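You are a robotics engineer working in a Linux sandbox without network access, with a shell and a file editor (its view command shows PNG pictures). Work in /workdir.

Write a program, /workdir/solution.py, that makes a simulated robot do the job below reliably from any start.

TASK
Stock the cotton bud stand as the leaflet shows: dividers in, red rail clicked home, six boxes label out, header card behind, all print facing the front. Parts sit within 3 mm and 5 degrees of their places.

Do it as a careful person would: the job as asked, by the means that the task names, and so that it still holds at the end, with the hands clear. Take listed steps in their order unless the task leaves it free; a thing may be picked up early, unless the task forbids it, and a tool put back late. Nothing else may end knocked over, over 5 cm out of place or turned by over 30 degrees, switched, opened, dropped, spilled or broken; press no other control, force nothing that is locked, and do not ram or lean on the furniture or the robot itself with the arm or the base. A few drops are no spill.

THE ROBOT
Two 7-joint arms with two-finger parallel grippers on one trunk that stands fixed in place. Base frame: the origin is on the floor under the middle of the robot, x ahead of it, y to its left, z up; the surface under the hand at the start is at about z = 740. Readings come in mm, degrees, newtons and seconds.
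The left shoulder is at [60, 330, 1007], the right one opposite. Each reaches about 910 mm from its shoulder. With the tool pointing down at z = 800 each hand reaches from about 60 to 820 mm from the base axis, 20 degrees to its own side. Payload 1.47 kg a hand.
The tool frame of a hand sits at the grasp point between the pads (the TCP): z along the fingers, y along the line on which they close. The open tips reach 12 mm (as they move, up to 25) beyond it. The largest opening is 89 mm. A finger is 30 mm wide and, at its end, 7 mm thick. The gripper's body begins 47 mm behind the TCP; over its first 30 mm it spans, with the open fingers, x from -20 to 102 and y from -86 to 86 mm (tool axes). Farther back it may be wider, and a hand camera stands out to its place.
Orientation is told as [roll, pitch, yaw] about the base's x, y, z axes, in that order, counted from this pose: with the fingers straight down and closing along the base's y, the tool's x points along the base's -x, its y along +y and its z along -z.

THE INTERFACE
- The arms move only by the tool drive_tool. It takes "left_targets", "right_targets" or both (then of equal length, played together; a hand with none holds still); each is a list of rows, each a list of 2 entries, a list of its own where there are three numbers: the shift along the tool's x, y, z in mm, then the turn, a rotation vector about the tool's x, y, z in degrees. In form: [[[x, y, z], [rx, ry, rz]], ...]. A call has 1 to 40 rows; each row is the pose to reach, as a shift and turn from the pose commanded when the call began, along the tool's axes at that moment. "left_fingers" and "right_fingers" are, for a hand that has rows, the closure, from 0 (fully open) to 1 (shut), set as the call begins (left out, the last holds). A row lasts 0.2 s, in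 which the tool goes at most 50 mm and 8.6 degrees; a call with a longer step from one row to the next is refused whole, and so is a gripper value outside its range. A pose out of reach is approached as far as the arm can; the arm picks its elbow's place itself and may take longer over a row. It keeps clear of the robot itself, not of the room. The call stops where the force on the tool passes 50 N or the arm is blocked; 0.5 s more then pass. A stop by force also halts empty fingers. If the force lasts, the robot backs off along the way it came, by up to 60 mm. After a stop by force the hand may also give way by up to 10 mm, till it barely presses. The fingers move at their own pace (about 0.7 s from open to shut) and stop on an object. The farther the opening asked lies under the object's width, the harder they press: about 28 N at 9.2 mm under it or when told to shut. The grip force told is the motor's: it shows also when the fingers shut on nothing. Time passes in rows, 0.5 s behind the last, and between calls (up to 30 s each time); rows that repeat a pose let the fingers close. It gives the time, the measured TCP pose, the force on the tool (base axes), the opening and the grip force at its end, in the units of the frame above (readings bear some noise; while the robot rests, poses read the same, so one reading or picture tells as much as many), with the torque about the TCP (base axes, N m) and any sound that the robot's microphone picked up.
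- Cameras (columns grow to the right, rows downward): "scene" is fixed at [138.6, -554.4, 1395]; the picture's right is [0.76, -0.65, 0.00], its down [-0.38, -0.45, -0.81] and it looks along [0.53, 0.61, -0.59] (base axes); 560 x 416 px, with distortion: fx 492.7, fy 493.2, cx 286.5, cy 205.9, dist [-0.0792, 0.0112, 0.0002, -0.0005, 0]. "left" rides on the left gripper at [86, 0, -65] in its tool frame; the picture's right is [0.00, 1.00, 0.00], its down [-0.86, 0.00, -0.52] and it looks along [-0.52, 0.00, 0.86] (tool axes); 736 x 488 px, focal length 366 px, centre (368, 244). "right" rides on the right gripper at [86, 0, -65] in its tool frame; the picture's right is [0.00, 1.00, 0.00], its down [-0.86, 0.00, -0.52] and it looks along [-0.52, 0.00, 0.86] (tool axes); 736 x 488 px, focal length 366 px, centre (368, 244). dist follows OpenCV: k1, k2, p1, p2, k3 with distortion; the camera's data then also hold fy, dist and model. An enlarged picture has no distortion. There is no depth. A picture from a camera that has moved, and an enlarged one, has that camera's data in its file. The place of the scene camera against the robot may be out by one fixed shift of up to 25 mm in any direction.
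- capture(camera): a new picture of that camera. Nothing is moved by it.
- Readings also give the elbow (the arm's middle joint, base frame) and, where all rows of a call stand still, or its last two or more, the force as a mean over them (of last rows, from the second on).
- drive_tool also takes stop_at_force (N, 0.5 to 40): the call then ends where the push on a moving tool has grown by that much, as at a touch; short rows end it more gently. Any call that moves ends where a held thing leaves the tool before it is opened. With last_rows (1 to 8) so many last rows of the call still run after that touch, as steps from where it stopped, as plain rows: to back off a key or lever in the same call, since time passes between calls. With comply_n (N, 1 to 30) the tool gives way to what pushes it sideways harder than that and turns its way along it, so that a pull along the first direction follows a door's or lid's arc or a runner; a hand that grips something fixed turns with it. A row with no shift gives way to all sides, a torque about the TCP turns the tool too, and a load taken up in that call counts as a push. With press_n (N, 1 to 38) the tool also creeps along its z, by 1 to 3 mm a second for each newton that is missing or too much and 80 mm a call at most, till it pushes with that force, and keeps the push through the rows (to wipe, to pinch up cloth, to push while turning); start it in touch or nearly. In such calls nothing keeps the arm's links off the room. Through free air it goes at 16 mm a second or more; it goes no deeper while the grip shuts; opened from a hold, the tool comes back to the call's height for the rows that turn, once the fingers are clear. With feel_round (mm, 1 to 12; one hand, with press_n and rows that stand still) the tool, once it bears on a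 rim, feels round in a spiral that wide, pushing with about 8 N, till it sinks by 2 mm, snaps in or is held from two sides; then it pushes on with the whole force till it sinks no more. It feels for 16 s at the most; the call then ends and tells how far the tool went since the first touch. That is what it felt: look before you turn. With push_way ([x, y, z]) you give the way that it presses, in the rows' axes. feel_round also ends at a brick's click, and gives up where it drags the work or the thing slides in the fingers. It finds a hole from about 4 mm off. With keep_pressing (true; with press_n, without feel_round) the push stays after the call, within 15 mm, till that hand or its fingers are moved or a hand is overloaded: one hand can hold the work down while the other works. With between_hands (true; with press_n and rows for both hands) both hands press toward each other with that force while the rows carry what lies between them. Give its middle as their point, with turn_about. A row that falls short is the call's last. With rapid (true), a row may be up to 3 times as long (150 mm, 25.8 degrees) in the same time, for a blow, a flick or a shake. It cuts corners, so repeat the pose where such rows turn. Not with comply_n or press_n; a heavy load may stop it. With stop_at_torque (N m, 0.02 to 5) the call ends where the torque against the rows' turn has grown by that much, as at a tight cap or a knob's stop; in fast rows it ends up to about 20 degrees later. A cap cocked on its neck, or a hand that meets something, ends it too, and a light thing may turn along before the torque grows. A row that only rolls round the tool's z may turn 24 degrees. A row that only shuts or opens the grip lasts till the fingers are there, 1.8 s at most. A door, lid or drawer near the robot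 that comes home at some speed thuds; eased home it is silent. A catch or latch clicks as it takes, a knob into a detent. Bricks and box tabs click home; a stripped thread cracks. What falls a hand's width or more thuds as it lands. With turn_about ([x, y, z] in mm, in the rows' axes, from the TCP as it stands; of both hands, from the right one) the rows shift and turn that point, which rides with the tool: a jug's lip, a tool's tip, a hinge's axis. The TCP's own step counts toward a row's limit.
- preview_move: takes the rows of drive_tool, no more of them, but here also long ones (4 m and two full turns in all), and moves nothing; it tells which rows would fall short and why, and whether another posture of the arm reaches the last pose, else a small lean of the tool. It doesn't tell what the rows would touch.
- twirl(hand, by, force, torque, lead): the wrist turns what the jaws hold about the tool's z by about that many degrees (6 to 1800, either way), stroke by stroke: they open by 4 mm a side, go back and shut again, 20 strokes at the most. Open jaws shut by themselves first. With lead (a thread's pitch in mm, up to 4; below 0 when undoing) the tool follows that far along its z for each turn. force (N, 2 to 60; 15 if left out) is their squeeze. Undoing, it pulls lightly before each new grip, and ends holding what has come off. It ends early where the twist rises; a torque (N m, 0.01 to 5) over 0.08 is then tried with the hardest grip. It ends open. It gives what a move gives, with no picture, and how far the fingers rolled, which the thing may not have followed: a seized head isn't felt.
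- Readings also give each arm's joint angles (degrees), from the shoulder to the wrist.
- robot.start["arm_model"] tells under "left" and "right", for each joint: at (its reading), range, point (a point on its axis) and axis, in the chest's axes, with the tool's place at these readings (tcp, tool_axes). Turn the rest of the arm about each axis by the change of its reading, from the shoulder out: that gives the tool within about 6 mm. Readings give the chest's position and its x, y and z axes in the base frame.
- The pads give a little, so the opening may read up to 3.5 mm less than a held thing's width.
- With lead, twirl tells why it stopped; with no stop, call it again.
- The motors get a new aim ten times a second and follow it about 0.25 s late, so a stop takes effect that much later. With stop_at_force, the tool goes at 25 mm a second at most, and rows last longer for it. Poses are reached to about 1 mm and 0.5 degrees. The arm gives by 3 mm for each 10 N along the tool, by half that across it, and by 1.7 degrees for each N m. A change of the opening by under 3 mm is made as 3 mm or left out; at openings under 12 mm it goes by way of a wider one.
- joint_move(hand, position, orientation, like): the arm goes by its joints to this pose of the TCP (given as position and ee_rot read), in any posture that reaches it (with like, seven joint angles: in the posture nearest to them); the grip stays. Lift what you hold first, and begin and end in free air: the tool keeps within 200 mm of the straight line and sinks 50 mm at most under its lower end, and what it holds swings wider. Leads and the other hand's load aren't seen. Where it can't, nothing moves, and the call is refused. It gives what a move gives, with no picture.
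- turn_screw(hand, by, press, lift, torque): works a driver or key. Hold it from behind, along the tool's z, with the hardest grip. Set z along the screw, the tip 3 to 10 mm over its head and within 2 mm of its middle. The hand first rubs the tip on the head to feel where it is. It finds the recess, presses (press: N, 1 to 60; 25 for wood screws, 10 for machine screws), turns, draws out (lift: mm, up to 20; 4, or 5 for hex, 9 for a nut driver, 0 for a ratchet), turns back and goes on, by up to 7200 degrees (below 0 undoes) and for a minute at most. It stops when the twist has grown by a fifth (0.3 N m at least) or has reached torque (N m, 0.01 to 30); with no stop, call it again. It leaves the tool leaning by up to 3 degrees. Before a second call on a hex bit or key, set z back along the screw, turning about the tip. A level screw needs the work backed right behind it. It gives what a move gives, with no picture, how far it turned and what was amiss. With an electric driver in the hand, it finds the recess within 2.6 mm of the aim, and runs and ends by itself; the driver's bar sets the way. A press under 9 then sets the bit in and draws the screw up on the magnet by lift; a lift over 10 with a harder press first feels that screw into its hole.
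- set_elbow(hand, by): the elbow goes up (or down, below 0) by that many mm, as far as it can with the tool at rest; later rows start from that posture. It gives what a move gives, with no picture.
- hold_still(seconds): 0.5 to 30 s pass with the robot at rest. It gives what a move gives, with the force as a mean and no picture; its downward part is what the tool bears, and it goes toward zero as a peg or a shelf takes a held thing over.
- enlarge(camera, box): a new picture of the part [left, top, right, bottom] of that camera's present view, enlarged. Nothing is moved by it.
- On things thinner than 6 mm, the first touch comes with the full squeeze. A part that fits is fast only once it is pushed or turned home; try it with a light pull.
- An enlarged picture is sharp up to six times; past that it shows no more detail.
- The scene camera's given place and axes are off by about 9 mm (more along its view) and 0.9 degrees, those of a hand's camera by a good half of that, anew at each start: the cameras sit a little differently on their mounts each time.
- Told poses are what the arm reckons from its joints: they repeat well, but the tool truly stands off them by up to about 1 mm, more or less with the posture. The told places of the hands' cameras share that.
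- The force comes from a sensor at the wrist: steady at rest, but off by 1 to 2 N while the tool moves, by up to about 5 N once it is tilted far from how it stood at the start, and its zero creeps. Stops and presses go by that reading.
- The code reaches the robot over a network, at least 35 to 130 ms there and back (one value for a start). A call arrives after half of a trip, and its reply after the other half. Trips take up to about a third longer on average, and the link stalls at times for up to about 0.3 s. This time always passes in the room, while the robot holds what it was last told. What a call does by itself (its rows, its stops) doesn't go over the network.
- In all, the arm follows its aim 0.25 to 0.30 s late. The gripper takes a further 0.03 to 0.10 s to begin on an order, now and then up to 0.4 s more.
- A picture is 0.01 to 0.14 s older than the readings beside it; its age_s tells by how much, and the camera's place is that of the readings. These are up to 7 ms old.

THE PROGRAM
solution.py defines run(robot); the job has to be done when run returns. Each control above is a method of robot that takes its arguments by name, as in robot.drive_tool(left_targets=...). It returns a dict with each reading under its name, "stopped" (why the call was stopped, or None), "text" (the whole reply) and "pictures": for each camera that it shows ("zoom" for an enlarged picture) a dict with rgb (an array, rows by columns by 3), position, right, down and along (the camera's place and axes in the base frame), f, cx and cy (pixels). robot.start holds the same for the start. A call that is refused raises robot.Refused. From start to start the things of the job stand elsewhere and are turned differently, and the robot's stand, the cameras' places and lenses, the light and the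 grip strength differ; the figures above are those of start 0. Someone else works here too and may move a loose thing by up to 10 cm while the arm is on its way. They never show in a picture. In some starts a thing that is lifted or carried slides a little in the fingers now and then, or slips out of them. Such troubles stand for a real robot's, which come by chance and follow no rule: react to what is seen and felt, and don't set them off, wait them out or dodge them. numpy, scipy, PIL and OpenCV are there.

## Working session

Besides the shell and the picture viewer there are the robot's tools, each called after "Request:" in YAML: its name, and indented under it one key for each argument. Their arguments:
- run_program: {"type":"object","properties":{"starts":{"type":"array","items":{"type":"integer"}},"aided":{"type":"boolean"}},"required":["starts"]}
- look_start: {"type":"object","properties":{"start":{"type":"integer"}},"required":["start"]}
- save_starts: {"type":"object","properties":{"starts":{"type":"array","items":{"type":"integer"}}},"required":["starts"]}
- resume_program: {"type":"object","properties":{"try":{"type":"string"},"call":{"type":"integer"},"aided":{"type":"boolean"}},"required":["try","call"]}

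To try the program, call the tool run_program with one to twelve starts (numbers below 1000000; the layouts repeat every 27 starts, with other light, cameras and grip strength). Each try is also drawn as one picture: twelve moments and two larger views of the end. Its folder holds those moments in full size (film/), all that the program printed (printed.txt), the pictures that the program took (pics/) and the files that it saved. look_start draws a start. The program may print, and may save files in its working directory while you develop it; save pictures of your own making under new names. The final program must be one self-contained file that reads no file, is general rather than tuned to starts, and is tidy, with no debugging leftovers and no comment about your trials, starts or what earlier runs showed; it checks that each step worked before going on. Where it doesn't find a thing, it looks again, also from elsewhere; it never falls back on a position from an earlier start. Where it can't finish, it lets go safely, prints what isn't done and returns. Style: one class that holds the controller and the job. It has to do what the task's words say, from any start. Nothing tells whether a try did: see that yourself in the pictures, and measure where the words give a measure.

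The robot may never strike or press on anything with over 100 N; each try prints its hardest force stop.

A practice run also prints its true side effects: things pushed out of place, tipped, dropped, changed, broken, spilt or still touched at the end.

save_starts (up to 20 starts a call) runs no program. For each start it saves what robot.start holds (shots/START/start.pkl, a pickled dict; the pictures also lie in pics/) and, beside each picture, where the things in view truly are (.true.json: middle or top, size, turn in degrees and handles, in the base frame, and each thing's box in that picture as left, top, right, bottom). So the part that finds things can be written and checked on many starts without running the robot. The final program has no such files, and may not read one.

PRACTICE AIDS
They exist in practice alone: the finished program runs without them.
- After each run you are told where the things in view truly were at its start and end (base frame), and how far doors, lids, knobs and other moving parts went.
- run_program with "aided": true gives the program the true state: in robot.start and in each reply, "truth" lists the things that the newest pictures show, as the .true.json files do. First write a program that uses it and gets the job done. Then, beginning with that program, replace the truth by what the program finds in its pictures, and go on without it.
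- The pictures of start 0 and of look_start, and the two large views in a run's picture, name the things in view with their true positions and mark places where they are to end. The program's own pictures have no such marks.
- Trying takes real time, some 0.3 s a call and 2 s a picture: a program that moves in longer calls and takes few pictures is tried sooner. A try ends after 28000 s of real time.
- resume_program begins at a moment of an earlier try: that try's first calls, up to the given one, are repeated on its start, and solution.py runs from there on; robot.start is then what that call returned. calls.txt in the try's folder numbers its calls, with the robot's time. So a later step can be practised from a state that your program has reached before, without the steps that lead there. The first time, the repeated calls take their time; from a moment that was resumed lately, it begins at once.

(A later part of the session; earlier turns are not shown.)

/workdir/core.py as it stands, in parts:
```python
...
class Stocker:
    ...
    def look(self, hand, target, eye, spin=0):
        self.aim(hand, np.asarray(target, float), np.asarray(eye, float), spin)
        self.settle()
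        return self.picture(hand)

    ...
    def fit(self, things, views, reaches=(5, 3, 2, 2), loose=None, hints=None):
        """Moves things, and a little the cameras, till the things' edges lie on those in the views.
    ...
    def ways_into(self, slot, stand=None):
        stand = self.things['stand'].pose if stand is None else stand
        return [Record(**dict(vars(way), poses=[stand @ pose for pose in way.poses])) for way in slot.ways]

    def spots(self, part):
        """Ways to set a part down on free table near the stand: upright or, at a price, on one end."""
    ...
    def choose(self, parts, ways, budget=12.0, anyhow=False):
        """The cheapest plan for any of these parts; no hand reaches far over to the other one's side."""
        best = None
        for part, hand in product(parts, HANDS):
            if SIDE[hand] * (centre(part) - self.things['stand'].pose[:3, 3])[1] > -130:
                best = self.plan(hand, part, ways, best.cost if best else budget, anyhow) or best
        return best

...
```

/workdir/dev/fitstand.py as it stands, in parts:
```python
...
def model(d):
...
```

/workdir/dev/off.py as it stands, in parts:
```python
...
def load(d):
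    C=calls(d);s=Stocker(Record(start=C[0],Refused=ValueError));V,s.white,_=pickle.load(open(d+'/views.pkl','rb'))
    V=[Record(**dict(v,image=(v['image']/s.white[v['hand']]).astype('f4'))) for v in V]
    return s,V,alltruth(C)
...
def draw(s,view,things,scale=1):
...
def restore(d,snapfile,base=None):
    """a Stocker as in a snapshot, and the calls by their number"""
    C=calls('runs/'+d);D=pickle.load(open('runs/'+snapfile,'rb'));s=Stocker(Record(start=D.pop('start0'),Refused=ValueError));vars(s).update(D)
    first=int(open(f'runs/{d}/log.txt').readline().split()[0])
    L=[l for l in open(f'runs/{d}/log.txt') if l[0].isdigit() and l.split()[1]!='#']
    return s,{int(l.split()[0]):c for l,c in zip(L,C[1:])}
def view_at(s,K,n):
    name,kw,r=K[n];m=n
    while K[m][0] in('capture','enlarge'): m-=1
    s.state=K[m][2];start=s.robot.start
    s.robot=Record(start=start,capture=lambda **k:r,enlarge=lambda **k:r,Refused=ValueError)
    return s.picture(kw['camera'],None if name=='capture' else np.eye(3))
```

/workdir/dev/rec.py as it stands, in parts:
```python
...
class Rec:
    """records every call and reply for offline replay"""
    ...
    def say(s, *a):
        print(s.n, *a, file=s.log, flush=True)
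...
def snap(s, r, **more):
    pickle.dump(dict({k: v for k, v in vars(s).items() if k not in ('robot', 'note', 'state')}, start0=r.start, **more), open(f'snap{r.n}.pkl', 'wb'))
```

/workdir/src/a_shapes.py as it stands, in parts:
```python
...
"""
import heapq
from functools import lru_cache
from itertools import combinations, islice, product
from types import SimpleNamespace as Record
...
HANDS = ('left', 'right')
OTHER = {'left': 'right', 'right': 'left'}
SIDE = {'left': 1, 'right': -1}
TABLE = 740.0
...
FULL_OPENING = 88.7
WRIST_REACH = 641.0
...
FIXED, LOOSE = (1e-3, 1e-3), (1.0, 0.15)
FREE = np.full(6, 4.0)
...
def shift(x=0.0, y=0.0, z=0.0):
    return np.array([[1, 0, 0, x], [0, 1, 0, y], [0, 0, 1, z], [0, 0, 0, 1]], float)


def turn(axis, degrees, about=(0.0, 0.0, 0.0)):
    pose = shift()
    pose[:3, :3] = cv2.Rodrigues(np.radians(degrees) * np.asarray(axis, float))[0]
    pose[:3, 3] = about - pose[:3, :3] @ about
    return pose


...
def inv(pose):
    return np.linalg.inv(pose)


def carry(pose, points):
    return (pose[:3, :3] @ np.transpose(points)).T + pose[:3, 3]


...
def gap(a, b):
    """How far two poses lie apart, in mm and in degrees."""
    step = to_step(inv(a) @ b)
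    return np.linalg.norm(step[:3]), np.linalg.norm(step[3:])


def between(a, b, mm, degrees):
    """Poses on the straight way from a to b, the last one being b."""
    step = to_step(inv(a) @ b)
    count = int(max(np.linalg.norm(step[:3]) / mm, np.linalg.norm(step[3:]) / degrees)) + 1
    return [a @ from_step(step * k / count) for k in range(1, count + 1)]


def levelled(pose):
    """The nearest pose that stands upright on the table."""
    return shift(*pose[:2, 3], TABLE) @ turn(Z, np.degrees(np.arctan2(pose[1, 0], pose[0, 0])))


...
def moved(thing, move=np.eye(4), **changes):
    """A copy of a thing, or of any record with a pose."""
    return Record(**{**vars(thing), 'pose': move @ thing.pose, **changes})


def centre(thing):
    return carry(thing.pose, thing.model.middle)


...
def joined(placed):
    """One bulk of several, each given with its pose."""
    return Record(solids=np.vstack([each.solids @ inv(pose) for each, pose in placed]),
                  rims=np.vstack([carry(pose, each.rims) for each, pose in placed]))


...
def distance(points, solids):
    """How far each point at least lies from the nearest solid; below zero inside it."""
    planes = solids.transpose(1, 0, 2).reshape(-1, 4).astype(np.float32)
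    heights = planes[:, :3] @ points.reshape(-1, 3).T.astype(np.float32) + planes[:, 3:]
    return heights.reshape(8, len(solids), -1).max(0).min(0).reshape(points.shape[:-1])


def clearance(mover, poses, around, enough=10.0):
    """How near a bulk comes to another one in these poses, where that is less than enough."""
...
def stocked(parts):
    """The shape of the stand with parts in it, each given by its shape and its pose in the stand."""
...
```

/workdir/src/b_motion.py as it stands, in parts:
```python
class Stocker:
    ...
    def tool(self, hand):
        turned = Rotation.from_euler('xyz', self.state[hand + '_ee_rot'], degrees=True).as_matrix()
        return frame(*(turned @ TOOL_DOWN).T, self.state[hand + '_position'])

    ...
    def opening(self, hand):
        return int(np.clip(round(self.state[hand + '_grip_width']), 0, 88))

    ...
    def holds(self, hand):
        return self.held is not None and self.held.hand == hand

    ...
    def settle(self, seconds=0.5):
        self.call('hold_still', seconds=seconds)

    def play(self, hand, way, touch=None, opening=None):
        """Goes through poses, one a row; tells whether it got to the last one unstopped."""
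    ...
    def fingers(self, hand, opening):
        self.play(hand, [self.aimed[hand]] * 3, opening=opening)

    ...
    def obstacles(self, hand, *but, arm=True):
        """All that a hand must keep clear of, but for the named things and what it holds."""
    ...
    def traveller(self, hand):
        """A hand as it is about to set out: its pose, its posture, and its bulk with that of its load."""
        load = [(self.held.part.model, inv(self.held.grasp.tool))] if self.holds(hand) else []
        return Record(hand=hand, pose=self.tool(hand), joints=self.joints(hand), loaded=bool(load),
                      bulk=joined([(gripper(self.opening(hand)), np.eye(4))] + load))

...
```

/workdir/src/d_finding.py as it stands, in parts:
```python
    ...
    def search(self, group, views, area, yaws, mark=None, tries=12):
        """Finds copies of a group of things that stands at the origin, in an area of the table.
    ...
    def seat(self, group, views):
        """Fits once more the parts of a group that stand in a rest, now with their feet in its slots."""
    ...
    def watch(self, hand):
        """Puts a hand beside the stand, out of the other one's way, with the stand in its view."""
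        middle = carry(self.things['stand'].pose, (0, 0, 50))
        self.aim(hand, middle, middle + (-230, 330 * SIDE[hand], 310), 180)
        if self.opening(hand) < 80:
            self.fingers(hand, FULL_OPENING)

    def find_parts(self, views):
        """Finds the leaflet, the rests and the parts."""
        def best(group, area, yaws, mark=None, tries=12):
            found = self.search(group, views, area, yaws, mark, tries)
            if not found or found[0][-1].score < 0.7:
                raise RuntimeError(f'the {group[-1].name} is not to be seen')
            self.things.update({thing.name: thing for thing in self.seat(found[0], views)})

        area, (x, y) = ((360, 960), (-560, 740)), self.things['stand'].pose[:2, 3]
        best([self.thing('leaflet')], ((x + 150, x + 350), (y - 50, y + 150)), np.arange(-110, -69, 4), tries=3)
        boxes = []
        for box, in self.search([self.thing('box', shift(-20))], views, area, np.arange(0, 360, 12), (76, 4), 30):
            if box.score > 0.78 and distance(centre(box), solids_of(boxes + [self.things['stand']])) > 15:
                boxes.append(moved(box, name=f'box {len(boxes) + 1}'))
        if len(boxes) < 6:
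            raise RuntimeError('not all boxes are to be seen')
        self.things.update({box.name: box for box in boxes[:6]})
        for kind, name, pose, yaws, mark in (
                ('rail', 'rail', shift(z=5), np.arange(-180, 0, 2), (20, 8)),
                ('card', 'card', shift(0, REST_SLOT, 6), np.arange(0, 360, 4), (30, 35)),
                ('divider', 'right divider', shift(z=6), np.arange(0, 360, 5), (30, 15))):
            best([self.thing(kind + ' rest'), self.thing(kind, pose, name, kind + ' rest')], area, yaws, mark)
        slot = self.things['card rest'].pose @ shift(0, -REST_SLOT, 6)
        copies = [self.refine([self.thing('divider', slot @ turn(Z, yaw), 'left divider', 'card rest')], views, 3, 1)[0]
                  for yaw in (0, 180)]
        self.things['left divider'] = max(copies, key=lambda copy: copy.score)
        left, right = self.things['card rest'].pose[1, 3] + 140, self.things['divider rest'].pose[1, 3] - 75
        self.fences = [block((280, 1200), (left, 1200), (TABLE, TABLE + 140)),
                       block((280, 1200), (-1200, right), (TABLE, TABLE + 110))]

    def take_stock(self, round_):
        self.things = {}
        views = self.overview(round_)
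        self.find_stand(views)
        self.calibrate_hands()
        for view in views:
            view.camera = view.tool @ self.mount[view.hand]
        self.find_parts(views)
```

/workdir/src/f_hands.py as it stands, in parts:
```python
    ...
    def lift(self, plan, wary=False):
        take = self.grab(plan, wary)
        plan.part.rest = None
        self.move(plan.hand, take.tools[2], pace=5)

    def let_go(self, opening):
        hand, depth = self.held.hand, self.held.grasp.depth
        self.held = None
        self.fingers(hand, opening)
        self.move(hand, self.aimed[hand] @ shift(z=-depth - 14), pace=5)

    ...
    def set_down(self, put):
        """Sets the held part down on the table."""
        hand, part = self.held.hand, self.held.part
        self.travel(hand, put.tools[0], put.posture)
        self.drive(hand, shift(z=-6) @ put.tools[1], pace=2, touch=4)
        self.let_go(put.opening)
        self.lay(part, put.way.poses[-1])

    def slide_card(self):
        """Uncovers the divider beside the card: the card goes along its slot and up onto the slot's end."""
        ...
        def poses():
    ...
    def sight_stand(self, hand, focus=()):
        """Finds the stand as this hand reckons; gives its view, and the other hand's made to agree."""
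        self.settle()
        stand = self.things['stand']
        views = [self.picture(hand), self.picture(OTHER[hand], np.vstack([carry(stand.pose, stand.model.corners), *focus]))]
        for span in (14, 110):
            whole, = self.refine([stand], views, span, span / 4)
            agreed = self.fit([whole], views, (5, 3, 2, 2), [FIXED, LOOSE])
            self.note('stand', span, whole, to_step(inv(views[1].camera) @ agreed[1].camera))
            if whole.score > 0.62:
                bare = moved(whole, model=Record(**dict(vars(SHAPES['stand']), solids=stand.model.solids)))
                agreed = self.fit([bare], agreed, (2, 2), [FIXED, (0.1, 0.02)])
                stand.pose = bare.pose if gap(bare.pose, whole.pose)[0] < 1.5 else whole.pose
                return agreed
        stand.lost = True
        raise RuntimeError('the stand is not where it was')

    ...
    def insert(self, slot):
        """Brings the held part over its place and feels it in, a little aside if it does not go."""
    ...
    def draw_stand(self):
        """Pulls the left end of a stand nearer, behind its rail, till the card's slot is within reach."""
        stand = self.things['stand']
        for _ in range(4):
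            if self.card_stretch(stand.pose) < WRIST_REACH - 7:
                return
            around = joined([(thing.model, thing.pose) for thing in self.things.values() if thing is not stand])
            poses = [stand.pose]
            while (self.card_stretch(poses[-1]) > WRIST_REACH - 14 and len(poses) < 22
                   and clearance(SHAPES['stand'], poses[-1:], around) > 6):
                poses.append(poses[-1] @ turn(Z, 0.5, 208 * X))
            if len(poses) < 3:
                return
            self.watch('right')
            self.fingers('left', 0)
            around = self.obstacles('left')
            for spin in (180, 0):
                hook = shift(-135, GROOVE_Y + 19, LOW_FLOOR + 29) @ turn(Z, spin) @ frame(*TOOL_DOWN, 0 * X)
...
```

```bash
cd /workdir; export OMP_NUM_THREADS=1 OPENBLAS_NUM_THREADS=1
python - <<'E'
p='src/d_finding.py';s=open(p).read()
s=s.replace("""        def best(group, area, yaws, mark=None, tries=12):
            found = self.search(group, views, area, yaws, mark, tries)
            if not found or found[0][-1].score < 0.7:""","""        def best(group, area, yaws, mark=None, tries=12, least=0.7):
            found = self.search(group, views, area, yaws, mark, tries)
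            if not found or found[0][-1].score < least:""")
s=s.replace("""((x + 150, x + 350), (y - 50, y + 150)), np.arange(-110, -69, 4), tries=3)""","""((x + 150, x + 350), (y - 130, y + 170)), np.arange(-110, -69, 4), None, 4, 0.45)""")
open(p,'w').write(s)
p='src/f_hands.py';s=open(p).read()
s=s.replace("""        stand = self.things['stand']
        for _ in range(4):
            if self.card_stretch""","""        stand = self.things['stand']
        first = stand.pose
        for _ in range(3):
            if self.card_stretch""")
s=s.replace("""> WRIST_REACH - 14 and len(poses) < 22
""","""> WRIST_REACH - 14 and gap(poses[-1], first)[0] < 38
""")
open(p,'w').write(s)
E
cat > src/g_mending.py <<'E'

    # ---- Mending what went wrong ----

    def lay(self, part, pose):
        """Notes where a part was let go or found, away from its rest."""
        standing = part.kind == 'box' and pose[2, 2] > 0.998 and abs(pose[2, 3] - TABLE) < 3
        vars(part).update(vars(self.thing(part.kind, pose, part.name)))
        if not standing:
            vars(part).update(astray=True, pivot=part.model.middle, slack=FREE)

    def back_off(self):
        """Lets things come to rest, and raises a hand that is down among them."""
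        self.settle(1.5)
        for hand in HANDS:
            self.aimed[hand] = self.tool(hand)
            mover, around = self.traveller(hand).bulk, self.obstacles(hand)
            if self.tool(hand)[2, 3] < TABLE + 230:
                for way in (60 * Z, -40 * self.tool(hand)[:3, 2]):
                    tools = between(self.tool(hand), shift(*way) @ self.tool(hand), 10, 5)
                    if clearance(mover, tools, around) > min(clearance(mover, [self.tool(hand)], around) - 1.5, 3):
                        self.play(hand, tools, touch=8)
                        break

    def circle(self, target, round_):
        """Views of a place from all sides that the nearer free hand gets to."""
        hand = 'left' if target[1] > self.things['stand'].pose[1, 3] - 60 else 'right'
        hand = OTHER[hand] if self.holds(hand) else hand
        self.watch(OTHER[hand])
        self.fingers(hand, FULL_OPENING)
        views = []
        for bearing, out in ((-110, 200), (-50, 210), (10, 230), (65, 210), (125, 170), (0, 20)):
            eye = target + carry(turn(Z, -SIDE[hand] * (bearing + 25 * round_)), (-out, 0, 330 - out / 3))
            with suppress(RuntimeError):
                views.append(self.look(hand, target, eye + 60 * (round_ % 3) * Z, 180))
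        return views

    def fits_in(self, group):
        """Whether things, as found, stay out of all the others."""
        names = [thing.name for thing in group]
        others = [(other.model, other.pose) for other in self.things.values() if not other.lost and other.name not in names]
        around = joined(others)
        return all(clearance(thing.model, [thing.pose], around) > -2.5
                   and distance(centre(thing), around.solids) > 0 for thing in group)

    def find_slid(self, thing, views):
        """Looks for a thing, with its rest, nearby on the table; tells whether it is there."""
        group, base = self.group(thing), levelled(thing.pose)
        x, y = base[:2, 3]
        yaw = np.degrees(np.arctan2(base[1, 0], base[0, 0]))
        yaws = np.arange(0, 360, 10) if thing.kind == 'box' else yaw + np.arange(-30, 31, 3)
        for copies in self.search([moved(each, inv(base)) for each in group], views,
                                  ((x - 150, x + 150), (y - 150, y + 150)), yaws):
            self.note('slid?', *copies)
            if min(copy.score for copy in copies) > 0.7 and self.fits_in(copies):
                for each, copy in zip(group, self.seat(copies, views)):
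                    each.pose, each.lost = copy.pose, False
                return True
        return False

    def find_again(self, thing, round_):
        views = self.circle(centre(thing) * (1, 1, 0) + (TABLE + 40) * Z, round_)
        if not self.find_slid(thing, views):
            raise RuntimeError(f'the {thing.name} is not to be found')
E
cat > src/h_job.py <<'E'

    # ---- The job ----

    def admit(self, part, slot):
        """Makes a part one with the stand if it sits in its place; tells whether it does."""
        sits, middle = inv(self.things['stand'].pose) @ part.pose, shift(*part.model.middle)
        mm, degrees = gap(slot.place @ middle, sits @ middle)
        if mm > 3.4 or degrees > 4:
            return False
        slot.part, slot.sits = self.things.pop(part.name), sits
        self.restock()
        return True

    def restock(self):
        self.things['stand'].model = stocked([(slot.part.model, slot.sits) for slot in self.slots if slot.part])

    def fetch(self, slot, wary):
        """Picks up a part for a slot, first setting it down anew where no grasp serves both ends."""
        for _ in range(5):
            parts = [thing for thing in self.things.values() if thing.kind == slot.kind]
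            parts = [part for part in parts if part.astray][:1] or parts
            plan = self.choose(parts, self.ways_into(slot))
            if plan:
                return self.lift(plan, wary)
            if slot.kind == 'box':
                part = min(parts, key=lambda part: centre(part)[0])
                plan = self.choose([part], self.spots(part), 16, anyhow=True)
                if plan is None:
                    break
                self.lift(plan, wary)
                self.set_down(plan.put)
            elif parts[0].rest == 'card rest' and slot.kind == 'divider' and self.things['card'].pose[2, 2] > 0.99:
                self.slide_card()
            else:
                break
        raise RuntimeError(f'no {slot.kind} can be brought to its place')

    def fill(self, slot, setbacks):
        if slot is self.slots[3] and not self.held and setbacks < 3:
            self.draw_stand()
        if not self.held:
            self.fetch(slot, setbacks < 3)
        self.insert(slot)

    def advance(self, setbacks):
        """Does the next step of the job; tells whether there was one."""
        if not self.surveyed:
            self.take_stock(setbacks)
            return True
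        for thing in list(self.things.values()):
            if thing.lost:
                self.find_again(thing, setbacks)
        for slot in self.slots:
            if not slot.part:
                self.fill(slot, setbacks)
                return True
        return False

    def work(self):
        """Does step after step, and tries again after a setback, but not without end."""
        setbacks = 0
        for _ in range(45):
            try:
                if setbacks:
                    self.back_off()
                if not self.advance(setbacks):
                    print('The stand is stocked.')
                    break
                setbacks = 0
            except (RuntimeError, self.robot.Refused) as trouble:
                print(f'Setback: {trouble}.')
                setbacks += 1
                if setbacks > 4:
                    print('Not done:', ', '.join(slot.kind for slot in self.slots if not slot.part))
                    break
        for hand in HANDS:
            with suppress(RuntimeError, self.robot.Refused):
                self.watch(hand)

    def note(self, *things):
        pass
E
python - <<'E'
p='src/a_shapes.py';s=open(p).read()
s=s.replace("import heapq\n","import heapq\nfrom contextlib import suppress\n")
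open(p,'w').write(s)
p='src/b_motion.py';s=open(p).read()
s=s.replace("""        self.held = None

    # ---- The robot""","""        self.held, self.surveyed = None, False

    # ---- The robot""")
open(p,'w').write(s)
p='src/d_finding.py';s=open(p).read()
s=s.replace("""        self.find_parts(views)
""","""        self.find_parts(views)
        self.surveyed = True
        self.note(*self.things.values())
""")
s=s.replace("if self.opening(hand) < 80:","if self.opening(hand) < 80 and not self.holds(hand):")
open(p,'w').write(s)
E
cat > dev/try1.py <<'E'
RESUME = None
import os, builtins
cv2.setNumThreads(1)
try:
    import threadpoolctl; threadpoolctl.threadpool_limits(1)
except Exception: pass
class Dev(Stocker):
    def note(s, *a): s.robot.say('#', *map(desc, a))
    def advance(s, setbacks):
        snap(s, s.robot)
        try: return super().advance(setbacks)
        except Exception: s.note(traceback.format_exc(-3)); raise
def begin(robot, cls):
    r = Rec(robot)
    if RESUME:
        d = pickle.load(open(RESUME, 'rb')); r.start = d.pop('start0'); r.n = int(RESUME.split('snap')[1][:-4])
        s = cls(r); vars(s).update(d); s.state = robot.start
        s.settle(); s.aimed = {h: s.tool(h) for h in HANDS}
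    else: s = cls(r)
    return s
def run(robot):
    s = begin(robot, Dev)
    try: s.work()
    finally: print('cpu', round(time.process_time()), 'calls', s.robot.n)
E
python build.py dev/rec.py dev/try1.py; python -c "import threadpoolctl"; cat res.sh lg.sh
```

```text
#!/bin/bash
# res.sh run call [tail]: build with resume from snapshot
sed "s#^RESUME = None#RESUME = '/workdir/runs/$1/snap$2.pkl'#" ${3:-dev/try1.py} > /tmp/tail.py; python build.py dev/rec.py /tmp/tail.py
#!/bin/bash
# lg.sh run from to : compact log
grep -v -E 'hold_still|capture|enlarge' runs/$1/log.txt | awk -v a=${2:-0} -v b=${3:-99999} '$1>=a && $1<=b' | sed -E 's/ q \[[^]]*\]//; s/drive_tool/dr/; s/joint_move/jm/; s/  +/ /g; s/\[ /[/g; s/the force on the tool changed.*/TOUCH/' | cut -c1-${W:-230}
Traceback (most recent call last):
  File "<string>", line 1, in <module>
    import threadpoolctl
ModuleNotFoundError: No module named 'threadpoolctl'
```

Request:
run_program:
  starts: [3,5]
  aided: true

```text
start 3: the program ran to its end; ended at 898 s after 467 calls; force stops 0; side effects: none; picture: runs/030_start3/film.png
truly, at the start (base frame, mm): cotton bud stand middle [633.0, -50.0, 780.0], turned -89.0 degrees; lane divider middle [685.0, 366.0, 798.0], turned 16.0 degrees; lane divider middle [742.0, -439.0, 798.0], turned -30.0 degrees; header card middle [674.0, 405.0, 841.0], turned 16.0 degrees; new bud box middle [476.0, 215.0, 778.0], turned -83.0 degrees; new bud box middle [563.0, 227.0, 778.0], turned 72.0 degrees; new bud box middle [800.0, 216.0, 778.0], turned 31.0 degrees; new bud box middle [503.0, -302.0, 778.0], turned 64.0 degrees; new bud box middle [606.0, -354.0, 778.0], turned -86.0 degrees; new bud box middle [695.0, -299.0, 778.0],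 turned -109.0 degrees; price rail middle [459.0, -37.0, 761.0], turned -81.0 degrees; rail rest middle [459.0, -37.0, 747.0], turned -81.0 degrees; almond tester middle [520.0, -585.0, 792.0], turned -10.0 degrees; wild fig tester middle [605.0, -575.0, 792.0], turned -78.0 degrees; divider rest middle [742.0, -439.0, 755.0], turned -30.0 degrees; olive leaf tester middle [690.0, -585.0, 792.0], turned -110.0 degrees
truly, at the end (base frame, mm): cotton bud stand middle [633.0, -50.0, 780.0], turned -89.0 degrees; lane divider middle [630.0, 7.0, 799.0], turned 1.0 degrees; lane divider middle [632.0, -108.0, 799.0], turned 1.0 degrees; header card middle [702.0, -48.0, 871.0], turned -89.0 degrees; new bud box middle [657.0, 65.0, 844.0], turned -89.0 degrees; new bud box middle [588.0, -50.0, 796.0], turned -89.0 degrees; new bud box middle [591.0, -166.0, 796.0], turned -88.0 degrees; new bud box middle [586.0, 64.0, 796.0], turned -89.0 degrees; new bud box middle [658.0, -50.0, 844.0], turned -89.0 degrees; new bud box middle [660.0, -165.0, 844.0], turned -89.0 degrees; price rail middle [563.0, -52.0, 762.0], turned -89.0 degrees; rail rest middle [459.0, -37.0, 747.0], turned -81.0 degrees; wild fig tester middle [605.0, -575.0, 792.0], turned -78.0 degrees; card rest middle [680.0, 383.0, 755.0], turned 16.0 degrees; divider rest middle [742.0, -439.0, 755.0], turned -30.0 degrees
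Setback: the box 5 is not where it was.
The stand is stocked.
cpu 199 calls 467

start 5: the program ran to its end; ended at 899 s after 510 calls; force stops 0; side effects: none; picture: runs/030_start5/film.png
truly, at the start (base frame, mm): cotton bud stand middle [655.0, 134.0, 780.0], turned -95.0 degrees; lane divider middle [649.0, 548.0, 798.0], turned -4.0 degrees; lane divider middle [725.0, -267.0, 798.0], turned -20.0 degrees; header card middle [652.0, 589.0, 841.0], turned -4.0 degrees; new bud box middle [526.0, 424.0, 778.0], turned -106.0 degrees; new bud box middle [618.0, 440.0, 778.0], turned 65.0 degrees; new bud box middle [802.0, 391.0, 778.0], turned -85.0 degrees; new bud box middle [477.0, -121.0, 778.0], turned 59.0 degrees; new bud box middle [615.0, -123.0, 778.0], turned -106.0 degrees; new bud box middle [709.0, -141.0, 778.0], turned -68.0 degrees; price rail middle [516.0, 140.0, 761.0], turned -89.0 degrees; rail rest middle [516.0, 140.0, 747.0], turned -89.0 degrees; almond tester middle [520.0, -385.0, 792.0], turned -10.0 degrees; wild fig tester middle [605.0, -375.0, 792.0], turned -78.0 degrees; divider rest middle [725.0, -267.0, 755.0], turned -20.0 degrees; card rest middle [650.0, 568.0, 755.0], turned -4.0 degrees
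truly, at the end (base frame, mm): cotton bud stand middle [655.0, 134.0, 780.0], turned -95.0 degrees; lane divider middle [658.0, 192.0, 799.0], turned -5.0 degrees; lane divider middle [647.0, 78.0, 799.0], turned -5.0 degrees; header card middle [728.0, 128.0, 871.0], turned -95.0 degrees; new bud box middle [679.0, 131.0, 844.0], turned -95.0 degrees; new bud box middle [690.0, 247.0, 844.0], turned -95.0 degrees; new bud box middle [621.0, 252.0, 796.0], turned -95.0 degrees; new bud box middle [599.0, 23.0, 796.0], turned -95.0 degrees; new bud box middle [669.0, 18.0, 844.0], turned -95.0 degrees; new bud box middle [610.0, 138.0, 796.0], turned -95.0 degrees; price rail middle [585.0, 141.0, 762.0], turned -95.0 degrees; card rest middle [650.0, 565.0, 755.0], turned -4.0 degrees; almond tester middle [520.0, -385.0, 792.0], turned -10.0 degrees; wild fig tester middle [605.0, -375.0, 792.0], turned -78.0 degrees; rail rest middle [516.0, 140.0, 747.0], turned -89.0 degrees; divider rest middle [725.0, -267.0, 755.0], turned -20.0 degrees
Setback: the fingers did not close on the box 3.
Setback: the card does not sit in its place.
Setback: the card is not to be found.
Setback: the card is not to be found.
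Setback: the card is not to be found.
Setback: the card is not to be found.
Not done: card
cpu 108 calls 510
```

```bash
cd /workdir; W=200 ./lg.sh 030_start5 | grep -E '#' | grep -v -E 'slid\?|stand 14' | cut -c1-210 | tail -52
```

```text
173 # plan box 1 left 0.83 42 43 [0. 0. 57.44 0. 180. 0. ]
178 # close look [box 1 [525.9 425. 740.6] [0. -0. -105.7] s=0.89 n=161]
188 # measured [stand [654.9 134.1 739.8] [0.2 0. -95.3] s=0.97 n=2929] [box 1 [678.9 132.3 873.5] [-0.1 0.3 -95.5] s=0.88 n=237] [-0.4 -0.1 0.07 0. 0.33 -0.1 ]
192 # stopped 7.22 [0.24 0.46 7.21 -0.01 0.01 -0.24]
196 # measured [stand [654.9 133.9 739.8] [0.2 0. -95.2] s=0.97 n=2929] [box 1 [678.9 131.4 847.8] [0.1 -0.1 -95.5] s=0.90 n=247] [-0.01 -0.09 -5.95 -0.14 -0.02 -0.03]
199 # stopped 1.08 [0.32 -0.37 1.08 -0.18 -0.02 0.21]
204 # check [box 1 [679.4 131.3 806.9] [0.1 -0.1 -94.9] s=0.83 n=324] [0.82 -0.07 0.97 -0.07 -0.26 0.27]
204 # plan box 5 left 0.97 42 43 [0. 0. 57.44 0. 180. 0. ]
210 # close look [box 5 [618.1 439.3 740.6] [0.1 0. 65.1] s=0.89 n=161]
220 # measured [stand [655. 135.2 739.8] [0.2 -0. -95.2] s=0.97 n=2929] [box 5 [689.7 246.8 869.5] [0.1 0.1 -95.5] s=0.89 n=225] [-0.03 -0.16 -4.47 -0.12 -0.17 -0.09]
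225 # stopped 0.76 [-0.19 0.2 0.76 -0.17 -0.06 -0.19]
230 # check [box 5 [689.9 247.5 807.1] [-0. -0.4 -95.3] s=0.88 n=328] [-0.05 0.06 0.89 -0.22 -0.35 -0.21]
230 # plan box 4 right 1.51 42 43 [11.74 0. 57.5 179.56 0. -12.56]
236 # close look [box 4 [615.2 -121.9 740.6] [0. -0. -105.4] s=0.87 n=161]
246 # measured [stand [654.5 135. 739.8] [0.1 -0. -95.2] s=0.97 n=2929] [box 4 [669.3 18.1 874.2] [0.5 0.2 -95.2] s=0.86 n=244] [-0.2 0.25 -0.1 0.24 0.14 -0.03]
251 # stopped 1.05 [0.1 0.16 1.04 -0. -0.02 -0.06]
256 # check [box 4 [668.6 17.8 806.7] [0. -0.1 -95.2] s=0.93 n=305] [0.44 0.23 0.97 -0.12 -0.19 0.01]
256 # plan box 2 right 4.16 18 43 [1.56 0. 81.14 0. -172. 0. ]
263 # close look [box 2 [708.3 -140.1 740.7] [-0. 0.1 -68.3] s=0.91 n=148]
273 # measured [stand [654.1 134.7 739.7] [0.1 -0.1 -95.1] s=0.97 n=2929] [box 2 [610.7 138.6 861.6] [8.2 -0.2 -95.1] s=0.79 n=290] [0.77 -0.01 1.02 0.11 -0.46 -0. ]
281 # stopped 1.44 [-0.15 0.56 4.46 8.19 -0.18 0.03]
286 # check [box 2 [608.2 138.5 759.2] [-0.5 -0.2 -95.3] s=0.81 n=294] [0.2 -2.18 1.56 -0.52 -0.23 -0.17]
286 # plan box 3 left 5.66 26 43 [0. 0. 73.44 180. 0. 0. ]
295 # close look [box 3 [801.8 390.7 740.4] [-0. -0. -85.4] s=0.86 n=161]
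300 # Traceback (most recent call last):
302 # plan box 3 left 5.64 26 43 [0. 0. 73.44 180. 0. 0. ]
306 # close look [box 3 [796.1 390.4 740.5] [-0. -0.1 -85.2] s=0.87 n=161]
316 # measured [stand [654.4 133.5 739.8] [0.2 0. -95.1] s=0.97 n=2929] [box 3 [622.5 253.6 858.9] [9.6 -0.3 -95.3] s=0.64 n=279] [-0.44 0.22 -2.21 -0.28 -0.26 -0.05]
321 # stopped 19.91 [-0.3 1.13 22.86 7.85 -0.07 -0.2 ]
325 # measured [stand [654.6 133.3 739.7] [0.2 0. -95.1] s=0.97 n=2929] [box 3 [621.2 251.8 840.5] [7.6 -0.2 -95.3] s=0.70 n=272] [0.3 -0.56 0.14 -0.46 -0.12 -0.06]
328 # stopped 20.5 [0.57 1.94 23.51 8.15 -0.16 -0. ]
332 # measured [stand [654.8 133.2 739.7] [0.2 0.1 -95.1] s=0.97 n=2929] [box 3 [621.7 250.6 840.2] [8. -0.2 -95.1] s=0.73 n=280] [0.17 -0.53 0.16 -0.42 -0.03 -0.04]
335 # stopped 20.7 [0.04 1.14 23.73 7.99 -0.04 -0.16]
339 # measured [stand [654.6 133.3 739.9] [0.2 0. -95.1] s=0.97 n=2929] [box 3 [621.4 251.4 840.6] [7.9 -0.2 -94.8] s=0.77 n=278] [0.34 -0.41 0.08 -0.32 -0.22 -0.03]
345 # stopped 1.77 [-0.37 1.07 4.78 8.32 0.09 0.1 ]
350 # check [box 3 [620.7 251.8 758.9] [-0.2 -0.1 -94.9] s=0.89 n=311] [0.06 -0.52 0.53 -0.33 -0.16 0.17]
350 # plan box 6 right 4.03 26 43 [0. 0. 73.44 0. 180. 0. ]
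358 # close look [box 6 [476.8 -120.4 740.4] [0. 0. 58.8] s=0.95 n=161]
368 # measured [stand [654.1 135.3 739.6] [0.1 -0. -95.2] s=0.97 n=2929] [box 6 [602.1 21.8 862.4] [10.2 0. -95.2] s=0.88 n=293] [0.3 -0.16 0.36 -0.05 0.04 -0.08]
375 # stopped 1.71 [-0.45 1.38 5.52 10.34 0.06 -0. ]
380 # check [box 6 [599. 24.1 758.9] [0.1 -0.1 -94.9] s=0.89 n=301] [0.48 -1.39 1.29 0.12 -0.1 0.28]
380 # plan card left 3.09 42 4 [-4.87 0. 173.78 176.69 0. 34.35]
390 # close look [card [759.3 579.8 772.7] [-0.4 -14.6 -3.4] s=0.77 n=89] [card rest [650. 565.4 740. ] [0.1 -0. -3.5] s=0.91 n=51]
400 # measured [stand [654.4 133.8 739.4] [0. -0. -95.2] s=0.97 n=2929] [card [725.7 128.6 902.3] [11.9 -1.9 -95.5] s=0.93 n=146] [-3.08 0.17 -1.16 -0.04 0.24 -0.24]
405 # measured [stand [654.5 134.1 739.3] [0.1 0.1 -95.1] s=0.97 n=2929] [card [725.6 123.3 811.4] [0.2 -2.5 -95. ] s=0.72 n=104] [1.33 -0.37 -0.5 -0.14 -0.39 -0.01]
412 # stopped -0.0 [-0.55 0.99 0. 0.02 -0.25 -0.18]
417 # check [card [739. 129.6 776.3] [2.7 0.1 -95.1] s=0.77 n=126] [-3.38 12.62 0.71 2.57 -0.01 0.05]
417 # Traceback (most recent call last):
439 # Traceback (most recent call last):
462 # Traceback (most recent call last):
484 # Traceback (most recent call last):
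509 # Traceback (most recent call last):
```

View /workdir/runs/030_start5/film.png

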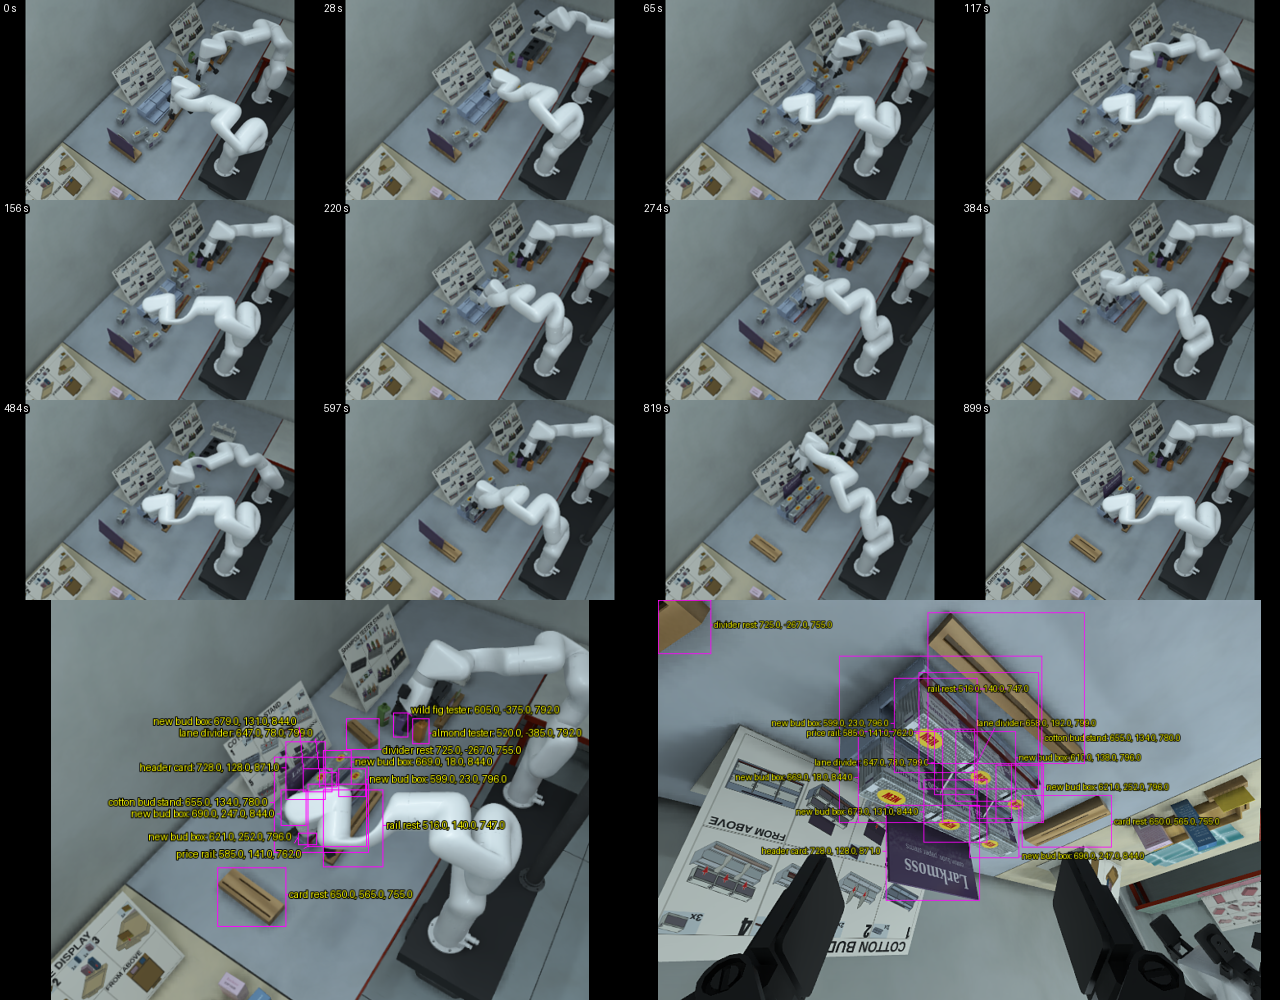

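```bash
cd /workdir; export OMP_NUM_THREADS=1 OPENBLAS_NUM_THREADS=1; W=200 ./lg.sh 030_start5 292 328 | grep -v -E 'stand 14'; ls runs/030_start5/ | tr '\n' ' '; cat > t.py <<'E'
from dev.off import *
s,K=restore('030_start5','030_start5/snap302.pkl')
print([(n,K[n][0],K[n][1].get('camera')) for n in range(313,326)])
E
python t.py
```

```text
292 jm left t 518.0 [654.1, 421.0, 988.7] [13.3, -2.1, -148.5] F [0.0, -0.2, 0.0] w 74.7 0.0 
293 jm left t 520.8 [786.6, 390.3, 863.5] [-10.1, 0.0, 94.7] F [0.2, 0.2, 0.0] w 74.7 0.0 
295 # close look [box 3 [801.8 390.7 740.4] [-0. -0. -85.4] s=0.86 n=161]
296 dr left t 522.9 [785.6, 389.7, 863.7] [-10.1, 0.1, 94.7] F [0.2, 0.2, -0.4] w 74.7 0.0 
297 dr left t 526.1 [793.6, 390.3, 816.4] [-10.0, 0.1, 94.7] F [0.2, 0.1, 0.3] w 74.7 0.0 
298 dr left t 527.7 [793.8, 390.4, 817.3] [-10.0, 0.1, 94.7] F [0.4, -0.2, 1.7] w 46.2 22.0 
299 dr left t 529.1 [793.9, 390.3, 816.5] [-10.0, 0.1, 94.7] F [-0.1, -0.1, -0.2] w 75.1 0.1 
300 dr left t 531.6 [786.0, 389.3, 864.2] [-10.0, 0.1, 94.7] F [0.0, 0.0, -0.2] w 75.1 0.0 
300 # Traceback (most recent call last):
302 dr left t 536.7 [785.9, 389.4, 923.2] [-10.0, 0.1, 94.7] F [-0.2, 0.2, -0.5] w 75.1 0.1 
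302 # plan box 3 left 5.64 26 43 [0. 0. 73.44 180. 0. 0. ]
303 dr left t 547.5 [785.9, 389.6, 924.0] [-10.0, 0.0, 94.7] F [-0.1, 0.2, -0.7] w 75.1 0.1 
304 jm left t 548.5 [786.2, 389.8, 863.9] [-10.0, 0.0, 94.7] F [-0.2, 0.6, -0.5] w 75.1 0.1 
306 # close look [box 3 [796.1 390.4 740.5] [-0. -0.1 -85.2] s=0.87 n=161]
307 dr left t 550.8 [788.4, 389.6, 863.2] [-5.1, 0.0, 94.7] F [0.1, 0.1, -0.1] w 65.1 0.2 
308 dr left t 553.8 [792.3, 390.2, 815.4] [-5.0, 0.0, 94.7] F [-0.1, 0.2, 0.2] w 65.1 0.0 
309 dr left t 555.4 [792.1, 390.2, 816.1] [-5.0, 0.0, 94.7] F [0.5, 0.1, 2.2] w 44.4 16.3 
310 dr left t 556.6 [792.2, 390.3, 829.1] [-5.0, 0.0, 94.7] F [-0.2, 0.0, -1.2] w 44.4 16.4 
311 dr left t 562.9 [639.1, 407.8, 924.3] [-5.0, -0.1, 94.7] F [0.0, 0.3, -1.3] w 44.4 15.6 
312 dr left t 564.9 [582.0, 286.8, 933.2] [-9.9, 0.1, 84.8] F [0.1, 0.5, -0.7] w 44.4 16.6 
313 dr left t 566.3 [609.6, 254.1, 933.4] [-9.9, 0.1, 84.8] F [-0.3, 0.0, -0.6] w 44.4 16.5 
316 # measured [stand [654.4 133.5 739.8] [0.2 0. -95.1] s=0.97 n=2929] [box 3 [622.5 253.6 858.9] [9.6 -0.3 -95.3] s=0.64 n=279] [-0.44 0.22 -2.21 -0.28 -0.26 -0.05]
317 dr left t 569.5 [610.7, 252.5, 935.2] [-8.2, -0.2, 84.8] F [0.1, 0.0, -1.1] w 44.4 16.3 
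318 dr left t 571.1 [610.6, 252.0, 915.2] [-8.3, -0.2, 84.8] F [0.0, 0.4, -1.1] w 44.4 15.8 
319 dr left t 571.9 [610.7, 252.0, 915.7] [-8.3, -0.2, 84.8] F [-0.1, 0.5, -1.0] w 44.4 16.1 
320 dr left t 580.5 [610.9, 252.5, 855.8] [-8.3, -0.2, 84.8] F [-0.2, 0.5, -1.0] w 44.4 15.9 
321 dr left t 581.7 [611.0, 252.5, 855.4] [-8.3, -0.2, 84.8] F [0.3, 0.3, 0.2] w 44.4 15.8 stopped in row 3 (left hand): TOUCH
321 # stopped 19.91 [-0.3 1.13 22.86 7.85 -0.07 -0.2 ]
322 dr left t 585.5 [610.7, 252.2, 915.5] [-8.3, -0.2, 84.8] F [0.2, 0.3, -0.9] w 44.4 16.6 
325 # measured [stand [654.6 133.3 739.7] [0.2 0. -95.1] s=0.97 n=2929] [box 3 [621.2 251.8 840.5] [7.6 -0.2 -95.3] s=0.70 n=272] [0.3 -0.56 0.14 -0.46 -0.12 -0.06]
326 dr left t 588.5 [610.1, 251.9, 914.7] [-9.2, -0.2, 85.2] F [-0.1, 0.0, -1.2] w 44.4 15.8 
327 dr left t 597.1 [611.3, 251.7, 855.7] [-9.1, -0.2, 85.1] F [0.0, 0.2, -0.4] w 44.4 16.1 
328 dr left t 598.2 [611.4, 251.7, 855.7] [-9.1, -0.2, 85.1] F [-0.1, 0.0, 0.3] w 44.4 15.5 stopped in row 3 (left hand): TOUCH
328 # stopped 20.5 [0.57 1.94 23.51 8.15 -0.16 -0. ]
calls.pkl calls.txt film film.png log.txt pics printed.txt snap0.pkl snap135.pkl snap173.pkl snap204.pkl snap230.pkl snap256.pkl snap286.pkl snap302.pkl snap350.pkl snap380.pkl snap418.pkl snap440.pkl snap46.pkl snap463.pkl snap485.pkl snap80.pkl solution.py [(313, 'drive_tool', None), (314, 'hold_still', None), (315, 'capture', 'left'), (316, 'enlarge', 'right'), (317, 'drive_tool', None), (318, 'drive_tool', None), (319, 'drive_tool', None), (320, 'drive_tool', None), (321, 'drive_tool', None), (322, 'drive_tool', None), (323, 'hold_still', None), (324, 'capture', 'left'), (325, 'enlarge', 'right')]
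```

```bash
cd /workdir; export OMP_NUM_THREADS=1 OPENBLAS_NUM_THREADS=1; cat > t.py <<'E'
from dev.off import *
s,K=restore('030_start5','030_start5/snap418.pkl')
card=s.things['card'];stand=s.things['stand'];card.pose=stand.pose@s.slots[-1].place
ims=[]
V=[view_at(s,K,n) for n in (416,417)]
V=s.fit([moved(stand)],V,(5,3,2,2),[FIXED,LOOSE])
for v in V: ims.append(draw(s,v,[stand,card],1))
cv2.imwrite('o.png',np.hstack(ims))
E
python t.py
```

```text
(no output)
```

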